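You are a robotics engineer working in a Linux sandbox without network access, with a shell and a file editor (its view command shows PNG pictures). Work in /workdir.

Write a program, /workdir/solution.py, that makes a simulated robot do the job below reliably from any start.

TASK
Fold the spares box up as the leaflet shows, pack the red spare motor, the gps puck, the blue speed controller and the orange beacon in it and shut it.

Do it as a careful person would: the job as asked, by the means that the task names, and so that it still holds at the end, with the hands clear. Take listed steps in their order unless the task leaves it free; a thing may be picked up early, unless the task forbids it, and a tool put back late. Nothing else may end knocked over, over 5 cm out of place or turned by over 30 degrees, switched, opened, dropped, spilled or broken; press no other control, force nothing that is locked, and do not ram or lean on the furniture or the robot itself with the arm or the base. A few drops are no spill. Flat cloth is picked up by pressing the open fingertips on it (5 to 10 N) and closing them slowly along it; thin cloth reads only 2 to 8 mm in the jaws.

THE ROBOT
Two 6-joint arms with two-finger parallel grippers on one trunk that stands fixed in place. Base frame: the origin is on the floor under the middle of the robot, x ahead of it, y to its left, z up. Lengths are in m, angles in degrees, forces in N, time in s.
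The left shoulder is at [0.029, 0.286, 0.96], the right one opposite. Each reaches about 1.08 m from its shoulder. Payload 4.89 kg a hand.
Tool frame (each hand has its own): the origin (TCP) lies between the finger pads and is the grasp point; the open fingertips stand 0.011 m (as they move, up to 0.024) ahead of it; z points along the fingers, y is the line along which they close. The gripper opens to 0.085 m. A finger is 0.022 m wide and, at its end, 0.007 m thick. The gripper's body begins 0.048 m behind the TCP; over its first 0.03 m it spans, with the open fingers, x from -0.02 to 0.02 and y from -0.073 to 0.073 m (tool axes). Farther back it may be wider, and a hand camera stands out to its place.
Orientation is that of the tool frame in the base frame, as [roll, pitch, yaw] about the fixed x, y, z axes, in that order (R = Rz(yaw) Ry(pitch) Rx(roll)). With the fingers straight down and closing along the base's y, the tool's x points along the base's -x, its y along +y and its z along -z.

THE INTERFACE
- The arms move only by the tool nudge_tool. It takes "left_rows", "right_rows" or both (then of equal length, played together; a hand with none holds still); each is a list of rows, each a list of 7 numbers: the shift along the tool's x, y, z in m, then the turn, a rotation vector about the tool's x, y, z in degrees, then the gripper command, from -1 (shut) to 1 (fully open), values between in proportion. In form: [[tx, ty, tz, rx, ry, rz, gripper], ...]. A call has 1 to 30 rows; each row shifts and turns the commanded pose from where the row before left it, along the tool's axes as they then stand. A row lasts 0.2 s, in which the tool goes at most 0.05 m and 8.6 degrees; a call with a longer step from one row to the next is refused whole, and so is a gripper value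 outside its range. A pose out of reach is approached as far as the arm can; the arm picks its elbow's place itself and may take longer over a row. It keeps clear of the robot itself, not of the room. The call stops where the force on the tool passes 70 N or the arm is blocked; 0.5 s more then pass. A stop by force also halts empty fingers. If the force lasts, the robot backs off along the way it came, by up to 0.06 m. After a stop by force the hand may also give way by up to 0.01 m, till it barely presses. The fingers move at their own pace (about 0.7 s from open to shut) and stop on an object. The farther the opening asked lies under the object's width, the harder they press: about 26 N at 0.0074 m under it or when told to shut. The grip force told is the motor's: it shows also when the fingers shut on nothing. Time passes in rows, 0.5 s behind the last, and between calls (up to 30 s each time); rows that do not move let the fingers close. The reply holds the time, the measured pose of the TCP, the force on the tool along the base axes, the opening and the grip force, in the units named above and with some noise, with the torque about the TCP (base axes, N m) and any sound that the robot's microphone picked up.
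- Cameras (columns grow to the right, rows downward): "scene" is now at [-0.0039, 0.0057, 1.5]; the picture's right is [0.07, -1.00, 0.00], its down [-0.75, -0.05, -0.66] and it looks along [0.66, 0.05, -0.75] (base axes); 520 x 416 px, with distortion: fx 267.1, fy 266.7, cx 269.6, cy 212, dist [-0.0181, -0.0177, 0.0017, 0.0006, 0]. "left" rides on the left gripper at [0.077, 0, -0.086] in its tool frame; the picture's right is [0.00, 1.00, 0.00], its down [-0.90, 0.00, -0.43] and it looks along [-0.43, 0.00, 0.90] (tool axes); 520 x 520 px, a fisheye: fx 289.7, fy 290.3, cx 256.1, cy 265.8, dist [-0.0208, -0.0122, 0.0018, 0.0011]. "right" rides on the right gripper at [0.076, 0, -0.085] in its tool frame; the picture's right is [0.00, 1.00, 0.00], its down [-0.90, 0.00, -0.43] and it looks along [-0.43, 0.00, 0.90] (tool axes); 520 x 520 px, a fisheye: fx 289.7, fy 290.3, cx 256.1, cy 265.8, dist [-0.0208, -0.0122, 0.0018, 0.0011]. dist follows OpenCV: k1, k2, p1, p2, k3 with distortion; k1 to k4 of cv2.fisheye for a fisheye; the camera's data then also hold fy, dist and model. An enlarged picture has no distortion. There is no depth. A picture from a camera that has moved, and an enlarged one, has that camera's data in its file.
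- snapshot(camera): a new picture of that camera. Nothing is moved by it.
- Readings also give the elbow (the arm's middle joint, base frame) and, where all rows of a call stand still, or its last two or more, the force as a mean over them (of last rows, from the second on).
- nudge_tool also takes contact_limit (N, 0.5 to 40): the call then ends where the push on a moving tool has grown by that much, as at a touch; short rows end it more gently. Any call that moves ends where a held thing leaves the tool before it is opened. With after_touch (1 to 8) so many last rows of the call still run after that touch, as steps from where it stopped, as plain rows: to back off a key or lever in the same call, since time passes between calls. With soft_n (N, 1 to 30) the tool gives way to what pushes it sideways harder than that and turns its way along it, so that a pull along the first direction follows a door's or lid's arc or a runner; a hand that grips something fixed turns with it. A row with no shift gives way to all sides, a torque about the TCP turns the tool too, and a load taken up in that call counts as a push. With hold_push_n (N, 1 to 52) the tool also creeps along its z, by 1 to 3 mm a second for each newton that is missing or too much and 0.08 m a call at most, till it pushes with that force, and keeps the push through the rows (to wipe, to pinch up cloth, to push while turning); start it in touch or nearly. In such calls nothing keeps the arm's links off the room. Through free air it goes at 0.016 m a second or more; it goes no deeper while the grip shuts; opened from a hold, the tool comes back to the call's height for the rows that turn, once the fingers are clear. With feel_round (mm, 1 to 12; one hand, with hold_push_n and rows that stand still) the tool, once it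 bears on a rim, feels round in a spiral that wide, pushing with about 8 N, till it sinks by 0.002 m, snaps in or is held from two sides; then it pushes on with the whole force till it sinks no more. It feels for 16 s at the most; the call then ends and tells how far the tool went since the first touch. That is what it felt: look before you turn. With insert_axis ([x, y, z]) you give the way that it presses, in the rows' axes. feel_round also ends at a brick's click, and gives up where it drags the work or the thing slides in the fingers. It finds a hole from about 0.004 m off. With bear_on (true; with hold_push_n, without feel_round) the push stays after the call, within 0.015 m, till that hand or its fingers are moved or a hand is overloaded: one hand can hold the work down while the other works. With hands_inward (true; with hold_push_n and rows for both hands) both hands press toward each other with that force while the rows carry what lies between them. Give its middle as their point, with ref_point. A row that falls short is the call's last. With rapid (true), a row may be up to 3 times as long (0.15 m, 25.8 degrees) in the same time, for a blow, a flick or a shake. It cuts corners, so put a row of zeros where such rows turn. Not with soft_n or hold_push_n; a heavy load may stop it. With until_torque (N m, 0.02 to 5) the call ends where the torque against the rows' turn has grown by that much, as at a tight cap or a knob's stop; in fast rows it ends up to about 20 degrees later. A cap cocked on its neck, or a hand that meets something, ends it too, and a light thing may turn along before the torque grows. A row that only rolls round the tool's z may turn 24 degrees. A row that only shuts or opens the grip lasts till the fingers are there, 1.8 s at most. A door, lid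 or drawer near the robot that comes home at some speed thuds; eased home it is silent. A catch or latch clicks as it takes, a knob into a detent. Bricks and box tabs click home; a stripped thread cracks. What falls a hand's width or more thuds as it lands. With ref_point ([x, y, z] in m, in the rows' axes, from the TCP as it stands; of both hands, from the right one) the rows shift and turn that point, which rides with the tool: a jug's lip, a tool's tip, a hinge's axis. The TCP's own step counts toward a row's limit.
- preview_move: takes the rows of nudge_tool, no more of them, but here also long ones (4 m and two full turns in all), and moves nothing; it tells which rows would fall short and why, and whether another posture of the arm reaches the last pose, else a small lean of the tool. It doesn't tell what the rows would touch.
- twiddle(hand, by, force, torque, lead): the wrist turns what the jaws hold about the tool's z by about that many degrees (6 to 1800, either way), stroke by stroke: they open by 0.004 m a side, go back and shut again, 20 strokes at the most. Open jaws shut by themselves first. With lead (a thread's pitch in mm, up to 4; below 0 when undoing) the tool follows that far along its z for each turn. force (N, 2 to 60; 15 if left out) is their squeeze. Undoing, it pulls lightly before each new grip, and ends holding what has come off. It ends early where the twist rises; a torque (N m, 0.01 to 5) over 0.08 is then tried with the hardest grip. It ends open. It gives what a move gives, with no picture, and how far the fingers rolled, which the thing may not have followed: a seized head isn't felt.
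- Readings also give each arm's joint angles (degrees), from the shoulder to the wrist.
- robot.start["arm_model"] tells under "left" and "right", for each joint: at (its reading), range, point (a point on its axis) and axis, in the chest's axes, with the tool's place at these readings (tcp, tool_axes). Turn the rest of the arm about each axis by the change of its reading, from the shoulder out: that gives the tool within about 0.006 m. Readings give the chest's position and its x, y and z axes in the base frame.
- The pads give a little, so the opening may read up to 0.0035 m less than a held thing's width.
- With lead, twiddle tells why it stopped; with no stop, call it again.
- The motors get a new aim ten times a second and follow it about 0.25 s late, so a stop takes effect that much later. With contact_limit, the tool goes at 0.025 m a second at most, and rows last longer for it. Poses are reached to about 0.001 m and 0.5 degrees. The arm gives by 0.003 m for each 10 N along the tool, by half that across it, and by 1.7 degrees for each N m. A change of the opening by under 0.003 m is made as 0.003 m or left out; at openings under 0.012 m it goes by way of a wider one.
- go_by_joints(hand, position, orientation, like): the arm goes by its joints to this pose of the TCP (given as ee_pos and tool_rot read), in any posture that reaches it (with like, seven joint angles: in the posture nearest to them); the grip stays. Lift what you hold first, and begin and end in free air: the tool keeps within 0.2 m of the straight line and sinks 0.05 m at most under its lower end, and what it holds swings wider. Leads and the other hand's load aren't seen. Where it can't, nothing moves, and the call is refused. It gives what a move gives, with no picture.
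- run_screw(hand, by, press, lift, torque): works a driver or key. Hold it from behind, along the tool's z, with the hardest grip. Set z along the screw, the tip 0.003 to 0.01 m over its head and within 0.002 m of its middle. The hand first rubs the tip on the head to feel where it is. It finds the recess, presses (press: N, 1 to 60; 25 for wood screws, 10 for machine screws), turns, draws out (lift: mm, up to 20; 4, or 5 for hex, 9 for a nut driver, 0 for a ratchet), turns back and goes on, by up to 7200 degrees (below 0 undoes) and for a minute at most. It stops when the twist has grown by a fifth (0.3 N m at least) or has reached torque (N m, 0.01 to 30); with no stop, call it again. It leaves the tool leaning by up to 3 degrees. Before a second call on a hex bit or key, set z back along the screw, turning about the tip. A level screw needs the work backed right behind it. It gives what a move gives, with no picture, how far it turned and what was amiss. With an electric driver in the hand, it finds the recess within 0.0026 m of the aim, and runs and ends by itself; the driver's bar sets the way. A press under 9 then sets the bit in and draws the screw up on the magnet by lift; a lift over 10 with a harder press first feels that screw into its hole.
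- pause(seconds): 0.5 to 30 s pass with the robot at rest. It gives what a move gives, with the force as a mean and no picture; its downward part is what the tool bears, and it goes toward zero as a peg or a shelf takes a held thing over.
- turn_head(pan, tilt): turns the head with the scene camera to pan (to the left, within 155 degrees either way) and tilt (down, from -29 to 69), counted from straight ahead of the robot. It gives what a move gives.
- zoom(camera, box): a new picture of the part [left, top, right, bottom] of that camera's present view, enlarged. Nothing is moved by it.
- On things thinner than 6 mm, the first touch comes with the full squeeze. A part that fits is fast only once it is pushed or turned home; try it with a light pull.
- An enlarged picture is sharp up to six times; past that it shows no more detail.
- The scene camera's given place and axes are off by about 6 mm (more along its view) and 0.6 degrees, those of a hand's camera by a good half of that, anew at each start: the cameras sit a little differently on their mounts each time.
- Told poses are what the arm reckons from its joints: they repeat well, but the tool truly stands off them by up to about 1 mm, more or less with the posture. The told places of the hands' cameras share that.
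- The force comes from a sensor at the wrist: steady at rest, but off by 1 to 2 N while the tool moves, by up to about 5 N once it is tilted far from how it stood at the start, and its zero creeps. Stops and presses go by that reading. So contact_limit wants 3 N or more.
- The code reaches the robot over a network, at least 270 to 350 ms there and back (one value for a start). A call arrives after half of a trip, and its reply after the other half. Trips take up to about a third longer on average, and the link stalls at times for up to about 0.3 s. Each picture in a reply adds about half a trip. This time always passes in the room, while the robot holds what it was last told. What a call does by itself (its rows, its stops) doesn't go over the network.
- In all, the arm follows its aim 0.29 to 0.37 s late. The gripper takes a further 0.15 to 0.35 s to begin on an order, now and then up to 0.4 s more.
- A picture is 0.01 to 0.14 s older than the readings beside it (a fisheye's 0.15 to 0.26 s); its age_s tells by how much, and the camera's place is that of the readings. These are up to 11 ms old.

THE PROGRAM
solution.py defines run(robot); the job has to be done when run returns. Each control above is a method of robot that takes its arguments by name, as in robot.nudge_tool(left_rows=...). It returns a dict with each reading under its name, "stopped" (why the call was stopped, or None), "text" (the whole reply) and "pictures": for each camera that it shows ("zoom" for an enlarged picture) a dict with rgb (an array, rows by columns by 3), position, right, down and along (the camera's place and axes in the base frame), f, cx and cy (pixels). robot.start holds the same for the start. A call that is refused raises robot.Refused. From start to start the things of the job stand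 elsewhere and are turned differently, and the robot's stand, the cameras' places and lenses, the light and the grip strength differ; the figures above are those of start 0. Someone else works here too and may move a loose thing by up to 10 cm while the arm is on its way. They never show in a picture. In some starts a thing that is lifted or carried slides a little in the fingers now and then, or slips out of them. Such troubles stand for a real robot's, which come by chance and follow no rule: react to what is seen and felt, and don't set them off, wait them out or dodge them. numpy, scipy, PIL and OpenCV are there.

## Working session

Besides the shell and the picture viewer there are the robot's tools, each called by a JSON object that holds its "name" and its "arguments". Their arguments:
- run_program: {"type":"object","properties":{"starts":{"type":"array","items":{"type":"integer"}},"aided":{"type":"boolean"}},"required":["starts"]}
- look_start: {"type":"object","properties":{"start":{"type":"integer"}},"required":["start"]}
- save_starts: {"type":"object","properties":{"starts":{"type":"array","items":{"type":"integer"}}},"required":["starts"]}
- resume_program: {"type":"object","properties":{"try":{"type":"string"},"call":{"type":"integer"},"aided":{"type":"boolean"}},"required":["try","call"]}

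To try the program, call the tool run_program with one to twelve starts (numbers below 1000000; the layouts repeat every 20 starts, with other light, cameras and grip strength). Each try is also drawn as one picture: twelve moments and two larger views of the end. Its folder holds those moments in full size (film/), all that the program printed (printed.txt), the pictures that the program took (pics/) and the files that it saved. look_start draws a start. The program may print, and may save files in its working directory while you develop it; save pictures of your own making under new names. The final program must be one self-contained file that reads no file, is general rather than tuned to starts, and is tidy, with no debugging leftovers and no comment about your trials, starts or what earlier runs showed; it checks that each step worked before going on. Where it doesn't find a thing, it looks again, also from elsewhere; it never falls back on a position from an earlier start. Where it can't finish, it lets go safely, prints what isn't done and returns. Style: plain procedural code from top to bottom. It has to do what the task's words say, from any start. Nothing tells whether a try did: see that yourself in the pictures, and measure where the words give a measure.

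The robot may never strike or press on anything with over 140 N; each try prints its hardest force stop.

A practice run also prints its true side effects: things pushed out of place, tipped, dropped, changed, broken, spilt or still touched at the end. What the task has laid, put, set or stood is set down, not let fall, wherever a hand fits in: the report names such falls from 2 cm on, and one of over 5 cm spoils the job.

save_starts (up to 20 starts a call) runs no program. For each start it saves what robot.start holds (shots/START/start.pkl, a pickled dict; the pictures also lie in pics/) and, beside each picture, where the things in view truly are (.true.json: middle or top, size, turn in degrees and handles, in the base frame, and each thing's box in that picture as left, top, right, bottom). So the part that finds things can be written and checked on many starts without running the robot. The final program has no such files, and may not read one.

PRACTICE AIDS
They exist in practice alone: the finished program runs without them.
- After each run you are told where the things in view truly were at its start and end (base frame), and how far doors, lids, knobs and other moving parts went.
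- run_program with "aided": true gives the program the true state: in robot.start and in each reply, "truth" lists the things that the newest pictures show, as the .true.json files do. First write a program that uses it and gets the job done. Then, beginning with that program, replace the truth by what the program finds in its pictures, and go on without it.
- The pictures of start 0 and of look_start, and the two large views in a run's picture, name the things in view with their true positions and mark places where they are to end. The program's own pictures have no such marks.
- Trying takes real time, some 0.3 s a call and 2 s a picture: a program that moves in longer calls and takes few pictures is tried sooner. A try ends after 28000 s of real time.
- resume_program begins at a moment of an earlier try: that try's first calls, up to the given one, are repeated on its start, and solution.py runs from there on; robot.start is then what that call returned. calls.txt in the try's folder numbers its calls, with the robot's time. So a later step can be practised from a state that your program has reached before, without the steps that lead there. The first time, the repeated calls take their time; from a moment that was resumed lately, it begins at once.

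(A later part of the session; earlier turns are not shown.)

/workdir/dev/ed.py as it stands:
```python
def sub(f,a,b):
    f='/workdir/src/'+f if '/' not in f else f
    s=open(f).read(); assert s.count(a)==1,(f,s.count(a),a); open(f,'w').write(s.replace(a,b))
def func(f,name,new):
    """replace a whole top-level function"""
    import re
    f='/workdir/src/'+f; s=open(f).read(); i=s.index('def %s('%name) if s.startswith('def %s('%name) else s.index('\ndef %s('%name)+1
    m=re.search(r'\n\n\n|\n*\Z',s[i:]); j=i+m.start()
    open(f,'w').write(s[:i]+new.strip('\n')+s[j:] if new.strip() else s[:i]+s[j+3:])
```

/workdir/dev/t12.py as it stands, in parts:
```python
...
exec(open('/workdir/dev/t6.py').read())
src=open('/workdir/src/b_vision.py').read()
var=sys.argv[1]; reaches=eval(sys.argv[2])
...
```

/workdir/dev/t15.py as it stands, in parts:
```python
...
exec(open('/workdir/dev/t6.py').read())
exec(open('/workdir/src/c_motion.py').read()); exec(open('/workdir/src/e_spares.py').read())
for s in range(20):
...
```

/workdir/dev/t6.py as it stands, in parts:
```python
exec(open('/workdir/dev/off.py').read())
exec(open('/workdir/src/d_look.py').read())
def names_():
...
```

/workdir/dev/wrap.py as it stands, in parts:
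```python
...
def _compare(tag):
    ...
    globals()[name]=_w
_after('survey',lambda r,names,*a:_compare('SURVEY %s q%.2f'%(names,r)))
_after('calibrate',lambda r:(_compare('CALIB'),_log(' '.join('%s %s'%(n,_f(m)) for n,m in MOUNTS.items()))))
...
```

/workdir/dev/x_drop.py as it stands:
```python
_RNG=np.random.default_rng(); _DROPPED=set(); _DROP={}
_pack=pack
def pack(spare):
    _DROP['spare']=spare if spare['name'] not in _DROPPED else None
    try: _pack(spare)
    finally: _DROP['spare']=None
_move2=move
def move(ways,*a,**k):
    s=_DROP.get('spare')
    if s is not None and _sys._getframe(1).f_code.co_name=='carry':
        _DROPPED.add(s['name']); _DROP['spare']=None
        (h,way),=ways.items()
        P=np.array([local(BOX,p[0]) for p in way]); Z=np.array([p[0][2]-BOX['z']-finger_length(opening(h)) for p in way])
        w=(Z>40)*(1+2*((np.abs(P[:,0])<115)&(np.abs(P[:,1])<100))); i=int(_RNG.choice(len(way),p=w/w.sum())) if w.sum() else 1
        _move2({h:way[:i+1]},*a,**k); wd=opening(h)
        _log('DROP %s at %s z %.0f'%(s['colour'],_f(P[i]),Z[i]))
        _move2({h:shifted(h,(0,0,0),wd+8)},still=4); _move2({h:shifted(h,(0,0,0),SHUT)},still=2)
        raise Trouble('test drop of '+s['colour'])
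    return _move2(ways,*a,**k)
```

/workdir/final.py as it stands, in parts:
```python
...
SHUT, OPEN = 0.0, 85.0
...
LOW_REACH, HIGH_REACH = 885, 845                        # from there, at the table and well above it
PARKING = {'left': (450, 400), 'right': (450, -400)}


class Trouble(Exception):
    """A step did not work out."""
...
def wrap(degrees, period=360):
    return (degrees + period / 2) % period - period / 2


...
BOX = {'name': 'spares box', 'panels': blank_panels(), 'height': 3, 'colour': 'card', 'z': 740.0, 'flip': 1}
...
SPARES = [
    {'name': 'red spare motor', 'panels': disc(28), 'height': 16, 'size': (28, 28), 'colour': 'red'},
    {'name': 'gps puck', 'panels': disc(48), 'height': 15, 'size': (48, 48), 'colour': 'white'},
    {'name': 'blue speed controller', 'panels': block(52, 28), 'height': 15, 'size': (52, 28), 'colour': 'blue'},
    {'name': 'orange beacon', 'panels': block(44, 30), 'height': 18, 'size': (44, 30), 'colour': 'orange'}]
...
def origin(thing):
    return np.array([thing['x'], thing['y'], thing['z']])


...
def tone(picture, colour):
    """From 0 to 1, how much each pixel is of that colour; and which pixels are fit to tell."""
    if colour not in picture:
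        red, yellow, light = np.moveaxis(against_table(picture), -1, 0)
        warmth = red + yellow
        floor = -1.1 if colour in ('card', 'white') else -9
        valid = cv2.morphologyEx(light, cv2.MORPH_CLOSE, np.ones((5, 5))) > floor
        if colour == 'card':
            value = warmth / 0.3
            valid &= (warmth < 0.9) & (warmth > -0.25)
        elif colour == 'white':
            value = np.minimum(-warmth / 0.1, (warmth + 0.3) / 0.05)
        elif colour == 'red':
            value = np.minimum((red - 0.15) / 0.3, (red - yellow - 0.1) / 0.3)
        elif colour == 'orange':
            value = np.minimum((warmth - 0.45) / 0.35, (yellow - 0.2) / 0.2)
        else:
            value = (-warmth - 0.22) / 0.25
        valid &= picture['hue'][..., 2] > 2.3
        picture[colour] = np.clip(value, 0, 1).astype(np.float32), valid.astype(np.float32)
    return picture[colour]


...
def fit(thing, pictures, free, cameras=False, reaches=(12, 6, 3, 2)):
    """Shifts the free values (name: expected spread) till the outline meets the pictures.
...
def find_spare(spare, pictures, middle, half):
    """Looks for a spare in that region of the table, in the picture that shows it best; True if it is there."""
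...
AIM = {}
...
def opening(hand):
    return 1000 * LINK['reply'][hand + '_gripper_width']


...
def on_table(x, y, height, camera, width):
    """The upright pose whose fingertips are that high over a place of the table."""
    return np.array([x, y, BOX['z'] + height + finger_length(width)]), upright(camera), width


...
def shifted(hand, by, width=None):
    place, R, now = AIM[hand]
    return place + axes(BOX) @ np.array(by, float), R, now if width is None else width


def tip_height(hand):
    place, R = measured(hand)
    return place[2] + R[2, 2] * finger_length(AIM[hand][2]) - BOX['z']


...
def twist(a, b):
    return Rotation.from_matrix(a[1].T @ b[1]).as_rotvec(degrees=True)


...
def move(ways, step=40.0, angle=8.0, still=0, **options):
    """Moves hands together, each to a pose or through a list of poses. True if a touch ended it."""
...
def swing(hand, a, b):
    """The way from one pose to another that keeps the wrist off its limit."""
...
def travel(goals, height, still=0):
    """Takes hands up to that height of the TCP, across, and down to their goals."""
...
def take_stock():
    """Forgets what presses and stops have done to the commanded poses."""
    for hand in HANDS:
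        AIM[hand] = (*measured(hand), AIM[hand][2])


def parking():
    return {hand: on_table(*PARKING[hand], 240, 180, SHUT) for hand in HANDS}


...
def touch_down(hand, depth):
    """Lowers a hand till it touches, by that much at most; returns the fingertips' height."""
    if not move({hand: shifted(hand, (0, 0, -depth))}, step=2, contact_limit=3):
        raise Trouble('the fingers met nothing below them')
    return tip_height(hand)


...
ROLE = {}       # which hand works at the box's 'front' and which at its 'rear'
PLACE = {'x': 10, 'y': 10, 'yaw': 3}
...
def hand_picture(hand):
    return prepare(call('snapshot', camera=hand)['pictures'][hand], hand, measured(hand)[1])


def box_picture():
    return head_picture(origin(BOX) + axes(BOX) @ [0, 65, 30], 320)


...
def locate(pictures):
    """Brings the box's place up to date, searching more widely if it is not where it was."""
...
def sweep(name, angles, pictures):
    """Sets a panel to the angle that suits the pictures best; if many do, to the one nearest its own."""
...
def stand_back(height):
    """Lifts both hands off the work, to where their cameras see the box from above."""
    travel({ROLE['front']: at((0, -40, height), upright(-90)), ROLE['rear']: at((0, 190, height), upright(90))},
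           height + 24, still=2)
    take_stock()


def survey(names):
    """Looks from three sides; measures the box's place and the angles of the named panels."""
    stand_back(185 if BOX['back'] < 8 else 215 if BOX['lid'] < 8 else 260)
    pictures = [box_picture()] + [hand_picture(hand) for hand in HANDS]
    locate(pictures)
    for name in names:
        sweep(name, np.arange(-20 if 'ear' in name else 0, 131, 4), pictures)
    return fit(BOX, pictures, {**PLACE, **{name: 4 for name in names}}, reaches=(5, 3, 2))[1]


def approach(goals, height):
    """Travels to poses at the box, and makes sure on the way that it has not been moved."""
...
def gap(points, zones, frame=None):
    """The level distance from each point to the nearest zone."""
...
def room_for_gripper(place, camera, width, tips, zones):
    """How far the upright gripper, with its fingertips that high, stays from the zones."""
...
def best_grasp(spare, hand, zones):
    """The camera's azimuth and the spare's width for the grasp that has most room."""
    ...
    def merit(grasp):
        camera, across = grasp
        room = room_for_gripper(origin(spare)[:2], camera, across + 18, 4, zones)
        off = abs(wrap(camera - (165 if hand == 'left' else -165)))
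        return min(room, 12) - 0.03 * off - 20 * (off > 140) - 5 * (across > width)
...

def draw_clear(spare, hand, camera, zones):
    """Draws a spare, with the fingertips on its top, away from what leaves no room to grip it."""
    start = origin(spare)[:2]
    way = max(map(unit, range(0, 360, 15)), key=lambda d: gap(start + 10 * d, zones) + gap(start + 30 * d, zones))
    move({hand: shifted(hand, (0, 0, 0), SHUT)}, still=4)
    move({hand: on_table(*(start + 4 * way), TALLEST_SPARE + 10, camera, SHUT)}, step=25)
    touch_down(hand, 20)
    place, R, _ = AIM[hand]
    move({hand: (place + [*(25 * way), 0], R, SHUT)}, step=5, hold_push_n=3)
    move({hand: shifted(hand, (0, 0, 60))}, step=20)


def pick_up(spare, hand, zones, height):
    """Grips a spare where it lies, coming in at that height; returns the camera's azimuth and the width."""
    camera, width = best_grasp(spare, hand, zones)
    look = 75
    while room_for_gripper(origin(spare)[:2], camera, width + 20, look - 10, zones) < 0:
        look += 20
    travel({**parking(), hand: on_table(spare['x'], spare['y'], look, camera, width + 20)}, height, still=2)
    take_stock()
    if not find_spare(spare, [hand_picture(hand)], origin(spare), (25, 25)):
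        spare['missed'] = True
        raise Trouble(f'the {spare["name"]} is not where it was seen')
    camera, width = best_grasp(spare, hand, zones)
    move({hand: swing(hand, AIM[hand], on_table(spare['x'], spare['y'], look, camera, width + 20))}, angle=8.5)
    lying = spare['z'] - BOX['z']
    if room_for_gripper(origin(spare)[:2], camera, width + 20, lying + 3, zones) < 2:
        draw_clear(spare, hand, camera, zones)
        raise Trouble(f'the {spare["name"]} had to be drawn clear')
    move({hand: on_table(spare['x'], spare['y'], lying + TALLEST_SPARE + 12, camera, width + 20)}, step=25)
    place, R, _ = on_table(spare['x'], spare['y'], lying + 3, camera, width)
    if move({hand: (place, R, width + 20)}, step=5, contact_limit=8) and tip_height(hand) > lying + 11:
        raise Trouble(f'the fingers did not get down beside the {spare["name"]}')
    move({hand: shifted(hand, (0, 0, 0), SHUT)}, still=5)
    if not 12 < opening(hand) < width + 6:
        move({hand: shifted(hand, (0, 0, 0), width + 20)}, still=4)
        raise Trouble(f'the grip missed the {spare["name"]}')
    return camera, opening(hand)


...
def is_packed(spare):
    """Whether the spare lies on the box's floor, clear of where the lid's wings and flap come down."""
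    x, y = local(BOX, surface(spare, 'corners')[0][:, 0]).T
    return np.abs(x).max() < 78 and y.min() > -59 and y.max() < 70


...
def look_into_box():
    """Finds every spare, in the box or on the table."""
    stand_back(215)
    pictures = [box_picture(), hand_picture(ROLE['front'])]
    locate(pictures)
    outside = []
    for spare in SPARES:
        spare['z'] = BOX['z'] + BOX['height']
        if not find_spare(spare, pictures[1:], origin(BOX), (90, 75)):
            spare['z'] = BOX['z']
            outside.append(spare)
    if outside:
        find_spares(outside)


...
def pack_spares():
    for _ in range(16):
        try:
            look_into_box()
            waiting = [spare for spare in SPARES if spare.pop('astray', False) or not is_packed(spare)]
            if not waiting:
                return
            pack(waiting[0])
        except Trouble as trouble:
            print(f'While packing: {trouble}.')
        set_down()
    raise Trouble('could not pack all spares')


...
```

```bash
cd /workdir && cp -r src dev/src_before_v3 && python3 - <<'E'
import sys; sys.path.insert(0,'dev')
from ed import *
sub('b_vision.py',"""            value = np.minimum((warmth - 0.45) / 0.35, (yellow - 0.2) / 0.2)
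""","""            # Glare makes orange as pale as card, but brighter than card.
            value = np.minimum((warmth + np.clip(light / 2 + 0.3, -0.15, 0.225) - 0.45) / 0.25, (yellow - 0.08) / 0.12)
""")
func('d_look.py','survey','''
def survey(names):
    """Looks from three sides; measures the box's place and the named panels' angles, and returns the pictures."""
    stand_back(185 if BOX['back'] < 8 else 215 if BOX['lid'] < 8 else 260)
    pictures = [box_picture(), hand_picture(ROLE['front']), hand_picture(ROLE['rear'])]
    locate(pictures)
    for name in names:
        sweep(name, np.arange(-20 if 'ear' in name else 0, 131, 4), pictures)
    fit(BOX, pictures, {**PLACE, **{name: 4 for name in names}}, reaches=(5, 3, 2))
    return pictures
''')
sub('e_spares.py',"""    stand_back(215)
    pictures = [box_picture(), hand_picture(ROLE['front'])]
    locate(pictures)
    outside = []
""","""    from_front = survey(['back'])[1]
    outside = []
""")
sub('e_spares.py',"find_spare(spare, pictures[1:], origin(BOX), (90, 75))","find_spare(spare, [from_front], origin(BOX), (90, 75))")
func('e_spares.py','draw_clear','''
def above(spare, camera, width, zones):
    """The pose from which a hand looks at a spare and then goes down to it."""
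    height = 75
    while room_for_gripper(origin(spare)[:2], camera, width + 20, height - 10, zones) < 0:
        height += 20
    return on_table(spare['x'], spare['y'], height, camera, width + 20)


def look_at(spare, hand, zones, height):
    """Finds a spare anew from close by, coming in at that height; if it doesn't show, from another side too."""
    camera, width = best_grasp(spare, hand, zones)
    for side in (camera, camera - np.copysign(70, wrap(camera - EASY_CAMERA[hand]))):
        travel({**parking(), hand: above(spare, side, width, zones)}, height, still=2)
        take_stock()
        if find_spare(spare, [hand_picture(hand)], origin(spare), (25, 25)):
            return
    spare['missed'] = True
    raise Trouble(f'the {spare["name"]} is not where it was seen')


def draw_clear(spare, hand, zones):
    """Draws a spare, with the fingertips on its top, away from what leaves no room to grip it."""
    start = origin(spare)[:2]
    way = max(map(unit, range(0, 360, 15)), key=lambda d: gap(start + 10 * d, zones) + gap(start + 30 * d, zones))
    place, R, _ = AIM[hand]
    move({hand: (place + [*(4 * way), 0], R, SHUT)}, still=4)
    touch_down(hand, tip_height(hand) - 10)
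    move({hand: (AIM[hand][0] + [*(25 * way), 0], R, SHUT)}, step=5, hold_push_n=3)
    move({hand: shifted(hand, (0, 0, 60))}, step=20)
''')
func('e_spares.py','pick_up','''
def pick_up(spare, hand, zones, height):
    """Grips a spare where it lies, coming in at that height; returns the camera's azimuth and the width."""
    look_at(spare, hand, zones, height)
    camera, width = best_grasp(spare, hand, zones)
    over = above(spare, camera, width, zones)
    if np.linalg.norm(twist(AIM[hand], over)) > 30:
        travel({hand: over}, height)
    move({hand: swing(hand, AIM[hand], over)}, angle=8.5)
    lying = spare['z'] - BOX['z']
    if room_for_gripper(origin(spare)[:2], camera, width + 20, lying + 3, zones) < 2:
        draw_clear(spare, hand, zones)
        raise Trouble(f'the {spare["name"]} had to be drawn clear')
    place, R, _ = on_table(spare['x'], spare['y'], lying + 3, camera, width)
    if move({hand: (place, R, width + 20)}, step=5, contact_limit=8) and tip_height(hand) > lying + 11:
        raise Trouble(f'the fingers did not get down beside the {spare["name"]}')
    move({hand: shifted(hand, (0, 0, 0), SHUT)}, still=5)
    if not 12 < opening(hand) < width + 6:
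        move({hand: shifted(hand, (0, 0, 0), width + 20)}, still=4)
        raise Trouble(f'the grip missed the {spare["name"]}')
    return camera, opening(hand)
''')
sub('e_spares.py',"off = abs(wrap(camera - (165 if hand == 'left' else -165)))","off = abs(wrap(camera - EASY_CAMERA[hand]))")
sub('a_head.py',"""PARKING = {'left': (450, 400), 'right': (450, -400)}
""","""PARKING = {'left': (450, 400), 'right': (450, -400)}
EASY_CAMERA = {'left': 165, 'right': -165}              # a hand camera's azimuth with the wrist near mid-range
""")
sub('g_main.py',"""    for _ in range(16):
        try:
            look_into_box()
            waiting = [spare for spare in SPARES if spare.pop('astray', False) or not is_packed(spare)]
""","""    \"\"\"Packs what lies outside; a spare that slipped from the fingers into the box is set down there anew.\"\"\"
    for attempt in range(20):
        try:
            look_into_box()
            waiting = [spare for spare in SPARES if not is_packed(spare) or spare.get('astray') and attempt < 12]
""")
sub('/workdir/dev/wrap.py',"_compare('SURVEY %s q%.2f'%(names,r))","_compare('SURVEY %s'%(names,))")
E
sh dev/b.sh dev/x_drop.py; awk 'length>120' final.py; cat dev/s.py
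```

```text
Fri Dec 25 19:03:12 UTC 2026
1410 final.py
#!/usr/bin/env python3
"""short digest of a run's log: surveyed angles (estimate/truth), prints, troubles, large forces"""
import sys,re
for d in sys.argv[1:]:
    d=d if '/' in d else '/workdir/runs/'+d
    out=[]
    for l in open(d+'/log.txt'):
        n=l.split()[0][1:]
        if 'SURVEY' in l:
            names=eval(re.search(r'SURVEY (\[.*?\])',l).group(1)); s=''
            for x in names:
                x={'floor':'tilt'}.get(x,x.replace(' ear','E')); m=re.search(' '+re.escape(x)+r' (\S+)',l[l.index(' q'):]); s+=' %s %s'%(x,m.group(1) if m else '0')
            m=re.search(r'max (\S+)',l); out.append('%s:%s %s%s'%(n,s,re.search(r' (q\S+)',l).group(1),' e'+m.group(1) if m else ''))
        elif 'PRINT' in l: out.append(n+': '+l[l.index('PRINT')+6:].strip()[:110])
        elif 'heard' in l: out.append(n+': '+l[l.index('heard'):].split(' in ')[0])
        elif 'Error' in l: out.append(l.strip())
        elif 'CALIB' in l: out.append(n+': CAL '+l[l.index('at'):].strip())
    print('==',d.split('/')[-1],' | '.join(out))Traceback (most recent call last):
  File "<stdin>", line 18, in <module>
  File "/workdir/dev/ed.py", line 3, in sub
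    s=open(f).read(); assert s.count(a)==1,(f,s.count(a),a); open(f,'w').write(s.replace(a,b))
                             ^^^^^^^^^^^^^
AssertionError: ('/workdir/src/e_spares.py', 0, "    stand_back(215)\n    pictures = [box_picture(), hand_picture(ROLE['front'])]\n    locate(pictures)\n    outside = []\n")
```

```bash
cd /workdir && grep -n "^def look_into_box\|^def draw_clear\|^def pick_up\|^def pack_spares" src/*.py && python3 - <<'E'
import sys; sys.path.insert(0,'dev')
from ed import *
sub('g_main.py',"""    stand_back(215)
    pictures = [box_picture(), hand_picture(ROLE['front'])]
    locate(pictures)
    outside = []
""","""    from_front = survey(['back'])[1]
    outside = []
""")
sub('g_main.py',"find_spare(spare, pictures[1:], origin(BOX), (90, 75))","find_spare(spare, [from_front], origin(BOX), (90, 75))")
func('e_spares.py','draw_clear','''
def above(spare, camera, width, zones):
    """The pose from which a hand looks at a spare and then goes down to it."""
    height = 75
    while room_for_gripper(origin(spare)[:2], camera, width + 20, height - 10, zones) < 0:
        height += 20
    return on_table(spare['x'], spare['y'], height, camera, width + 20)


def look_at(spare, hand, zones, height):
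    """Finds a spare anew from close by, coming in at that height; if it doesn't show, from another side too."""
    camera, width = best_grasp(spare, hand, zones)
    for side in (camera, camera - np.copysign(70, wrap(camera - EASY_CAMERA[hand]))):
        travel({**parking(), hand: above(spare, side, width, zones)}, height, still=2)
        take_stock()
        if find_spare(spare, [hand_picture(hand)], origin(spare), (25, 25)):
            return
    spare['missed'] = True
    raise Trouble(f'the {spare["name"]} is not where it was seen')


def draw_clear(spare, hand, zones):
    """Draws a spare, with the fingertips on its top, away from what leaves no room to grip it."""
    start = origin(spare)[:2]
    way = max(map(unit, range(0, 360, 15)), key=lambda d: gap(start + 10 * d, zones) + gap(start + 30 * d, zones))
    place, R, _ = AIM[hand]
    move({hand: (place + [*(4 * way), 0], R, SHUT)}, still=4)
    touch_down(hand, tip_height(hand) - 10)
    move({hand: (AIM[hand][0] + [*(25 * way), 0], R, SHUT)}, step=5, hold_push_n=3)
    move({hand: shifted(hand, (0, 0, 60))}, step=20)
''')
func('e_spares.py','pick_up','''
def pick_up(spare, hand, zones, height):
    """Grips a spare where it lies, coming in at that height; returns the camera's azimuth and the width."""
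    look_at(spare, hand, zones, height)
    camera, width = best_grasp(spare, hand, zones)
    over = above(spare, camera, width, zones)
    if np.linalg.norm(twist(AIM[hand], over)) > 30:
        travel({hand: over}, height)
    move({hand: swing(hand, AIM[hand], over)}, angle=8.5)
    lying = spare['z'] - BOX['z']
    if room_for_gripper(origin(spare)[:2], camera, width + 20, lying + 3, zones) < 2:
        draw_clear(spare, hand, zones)
        raise Trouble(f'the {spare["name"]} had to be drawn clear')
    place, R, _ = on_table(spare['x'], spare['y'], lying + 3, camera, width)
    if move({hand: (place, R, width + 20)}, step=5, contact_limit=8) and tip_height(hand) > lying + 11:
        raise Trouble(f'the fingers did not get down beside the {spare["name"]}')
    move({hand: shifted(hand, (0, 0, 0), SHUT)}, still=5)
    if not 12 < opening(hand) < width + 6:
        move({hand: shifted(hand, (0, 0, 0), width + 20)}, still=4)
        raise Trouble(f'the grip missed the {spare["name"]}')
    return camera, opening(hand)
''')
sub('e_spares.py',"off = abs(wrap(camera - (165 if hand == 'left' else -165)))","off = abs(wrap(camera - EASY_CAMERA[hand]))")
sub('a_head.py',"""PARKING = {'left': (450, 400), 'right': (450, -400)}
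""","""PARKING = {'left': (450, 400), 'right': (450, -400)}
EASY_CAMERA = {'left': 165, 'right': -165}              # a hand camera's azimuth with the wrist near mid-range
""")
sub('g_main.py',"""    for _ in range(16):
        try:
            look_into_box()
            waiting = [spare for spare in SPARES if spare.pop('astray', False) or not is_packed(spare)]
""","""    \"\"\"Packs what lies outside; a spare that slipped from the fingers into the box is set down there anew.\"\"\"
    for attempt in range(20):
        try:
            look_into_box()
            waiting = [spare for spare in SPARES if not is_packed(spare) or spare.get('astray') and attempt < 12]
""")
sub('/workdir/dev/wrap.py',"_compare('SURVEY %s q%.2f'%(names,r))","_compare('SURVEY %s q0'%(names,))")
E
sh dev/b.sh dev/x_drop.py; awk 'length>120' final.py; diff dev/final_v2.py final.py
```

```text
src/e_spares.py:93:def draw_clear(spare, hand, camera, zones):
src/e_spares.py:105:def pick_up(spare, hand, zones, height):
src/g_main.py:39:def look_into_box():
src/g_main.py:114:def pack_spares():
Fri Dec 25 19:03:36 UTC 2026
1423 final.py
15a16
> EASY_CAMERA = {'left': 165, 'right': -165}              # a hand camera's azimuth with the wrist near mid-range
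214c215,216
<             value = np.minimum((warmth - 0.45) / 0.35, (yellow - 0.2) / 0.2)
---
>             # Glare makes orange as pale as card, but brighter than card.
>             value = np.minimum((warmth + np.clip(light / 2 + 0.3, -0.15, 0.225) - 0.45) / 0.25, (yellow - 0.08) / 0.12)
667c669
<     """Looks from three sides; measures the box's place and the angles of the named panels."""
---
>     """Looks from three sides; measures the box's place and the named panels' angles, and returns the pictures."""
669c671
<     pictures = [box_picture()] + [hand_picture(hand) for hand in HANDS]
---
>     pictures = [box_picture(), hand_picture(ROLE['front']), hand_picture(ROLE['rear'])]
673c675,676
<     return fit(BOX, pictures, {**PLACE, **{name: 4 for name in names}}, reaches=(5, 3, 2))[1]
---
>     fit(BOX, pictures, {**PLACE, **{name: 4 for name in names}}, reaches=(5, 3, 2))
>     return pictures
797c800
<         off = abs(wrap(camera - (165 if hand == 'left' else -165)))
---
>         off = abs(wrap(camera - EASY_CAMERA[hand]))
825c828,848
< def draw_clear(spare, hand, camera, zones):
---
> def above(spare, camera, width, zones):
>     """The pose from which a hand looks at a spare and then goes down to it."""
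>     height = 75
>     while room_for_gripper(origin(spare)[:2], camera, width + 20, height - 10, zones) < 0:
>         height += 20
>     return on_table(spare['x'], spare['y'], height, camera, width + 20)
> 
> 
> def look_at(spare, hand, zones, height):
>     """Finds a spare anew from close by, coming in at that height; if it doesn't show, from another side too."""
>     camera, width = best_grasp(spare, hand, zones)
>     for side in (camera, camera - np.copysign(70, wrap(camera - EASY_CAMERA[hand]))):
>         travel({**parking(), hand: above(spare, side, width, zones)}, height, still=2)
>         take_stock()
>         if find_spare(spare, [hand_picture(hand)], origin(spare), (25, 25)):
>             return
>     spare['missed'] = True
>     raise Trouble(f'the {spare["name"]} is not where it was seen')
> 
> 
> def draw_clear(spare, hand, zones):
829,831d851
<     move({hand: shifted(hand, (0, 0, 0), SHUT)}, still=4)
<     move({hand: on_table(*(start + 4 * way), TALLEST_SPARE + 10, camera, SHUT)}, step=25)
<     touch_down(hand, 20)
833c853,855
<     move({hand: (place + [*(25 * way), 0], R, SHUT)}, step=5, hold_push_n=3)
---
>     move({hand: (place + [*(4 * way), 0], R, SHUT)}, still=4)
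>     touch_down(hand, tip_height(hand) - 10)
>     move({hand: (AIM[hand][0] + [*(25 * way), 0], R, SHUT)}, step=5, hold_push_n=3)
838a861
>     look_at(spare, hand, zones, height)
840,849c863,866
<     look = 75
<     while room_for_gripper(origin(spare)[:2], camera, width + 20, look - 10, zones) < 0:
<         look += 20
<     travel({**parking(), hand: on_table(spare['x'], spare['y'], look, camera, width + 20)}, height, still=2)
<     take_stock()
<     if not find_spare(spare, [hand_picture(hand)], origin(spare), (25, 25)):
<         spare['missed'] = True
<         raise Trouble(f'the {spare["name"]} is not where it was seen')
<     camera, width = best_grasp(spare, hand, zones)
<     move({hand: swing(hand, AIM[hand], on_table(spare['x'], spare['y'], look, camera, width + 20))}, angle=8.5)
---
>     over = above(spare, camera, width, zones)
>     if np.linalg.norm(twist(AIM[hand], over)) > 30:
>         travel({hand: over}, height)
>     move({hand: swing(hand, AIM[hand], over)}, angle=8.5)
852c869
<         draw_clear(spare, hand, camera, zones)
---
>         draw_clear(spare, hand, zones)
854d870
<     move({hand: on_table(spare['x'], spare['y'], lying + TALLEST_SPARE + 12, camera, width + 20)}, step=25)
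865,867c881,884
< def carry(spare, hand, width, cameras, target, zones):
<     """Takes a gripped spare to just over the target, never higher than what lies in between demands."""
<     start = origin(spare)[:2]
---
> def carry(spare, hand, width, cameras, corners, zones):
>     """Takes a gripped spare by way of the corners to just over the last one, never higher than need be."""
>     route = np.array([origin(spare)[:2], *corners])
>     covered = np.append(0, np.cumsum(np.linalg.norm(np.diff(route, axis=0), axis=1)))
870,871c887,889
<     for t in np.linspace(0, 1, int(max(np.linalg.norm(target - start) / 20, abs(last - first) / 8)) + 2):
<         place, camera, height = start + (target - start) * t, first + (last - first) * t, 0
---
>     for t in np.linspace(0, 1, int(max(covered[-1] / 20, abs(last - first) / 8)) + 2):
>         place = np.array([np.interp(t * covered[-1], covered, values) for values in route.T])
>         camera, height = first + (last - first) * t, 0
877c895,896
<            for k, (x, y, _, camera) in enumerate(stops)] + [on_table(*target, 21, last, width)]
---
>            for k, (x, y, _, camera) in enumerate(stops)] + [on_table(*route[-1], 21, last, width)]
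>     spare['astray'] = True
880a900,908
>     spare['astray'] = False
> 
> 
> def is_holding(hand):
>     """Whether shut fingers stay apart; those that have just lost their hold need a moment to close."""
>     if AIM[hand][2] > SHUT or opening(hand) <= 10:
>         return False
>     call('pause', seconds=1)
>     return opening(hand) > 10
885c913
<     for hand in HANDS:
---
>     for hand in filter(is_holding, HANDS):
887c915
<         if AIM[hand][2] == SHUT and width > 10:
---
>         try:
889,890c917,920
<             move({hand: shifted(hand, (0, 0, 0), min(width + 12, OPEN))}, still=4)
<             move({hand: shifted(hand, (0, 0, 60))}, step=20)
---
>         except Trouble as trouble:
>             print(f'While setting down: {trouble}.')
>         move({hand: shifted(hand, (0, 0, 0), min(width + 12, OPEN))}, still=4)
>         move({hand: shifted(hand, (0, 0, 60))}, step=20)
929c959
<     carry(spare, hand, width, (camera, camera), spot, zones)
---
>     carry(spare, hand, width, (camera, camera), [spot], zones)
1269a1300,1307
> def round_the_lid(spare):
>     """The corners of a way to the tray that leads past the lid, where it can on the side away from the table's edge."""
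>     x, y = local(BOX, origin(spare))
>     side, lane = 1 if x > 0 and y < 265 else -1, 130
>     corners = [(side * lane, max(y - max(side * x - lane, 0), 45), 0), (side * lane, 45, 0)] if y > 90 else []
>     return [(origin(BOX) + axes(BOX) @ corner)[:2] for corner in corners]
> 
> 
1275c1313
<     carry(spare, hand, width, (camera, over_box), free_slot(spare, over_box, width), zones)
---
>     carry(spare, hand, width, (camera, over_box), round_the_lid(spare) + [free_slot(spare, over_box, width)], zones)
1280,1282c1318
<     stand_back(215)
<     pictures = [box_picture(), hand_picture(ROLE['front'])]
<     locate(pictures)
---
>     from_front = survey(['back'])[1]
1286c1322
<         if not find_spare(spare, pictures[1:], origin(BOX), (90, 75)):
---
>         if not find_spare(spare, [from_front], origin(BOX), (90, 75)):
1354c1390,1391
<     for _ in range(16):
---
>     """Packs what lies outside; a spare that slipped from the fingers into the box is set down there anew."""
>     for attempt in range(20):
1357c1394
<             waiting = [spare for spare in SPARES if not is_packed(spare)]
---
>             waiting = [spare for spare in SPARES if not is_packed(spare) or spare.get('astray') and attempt < 12]
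```

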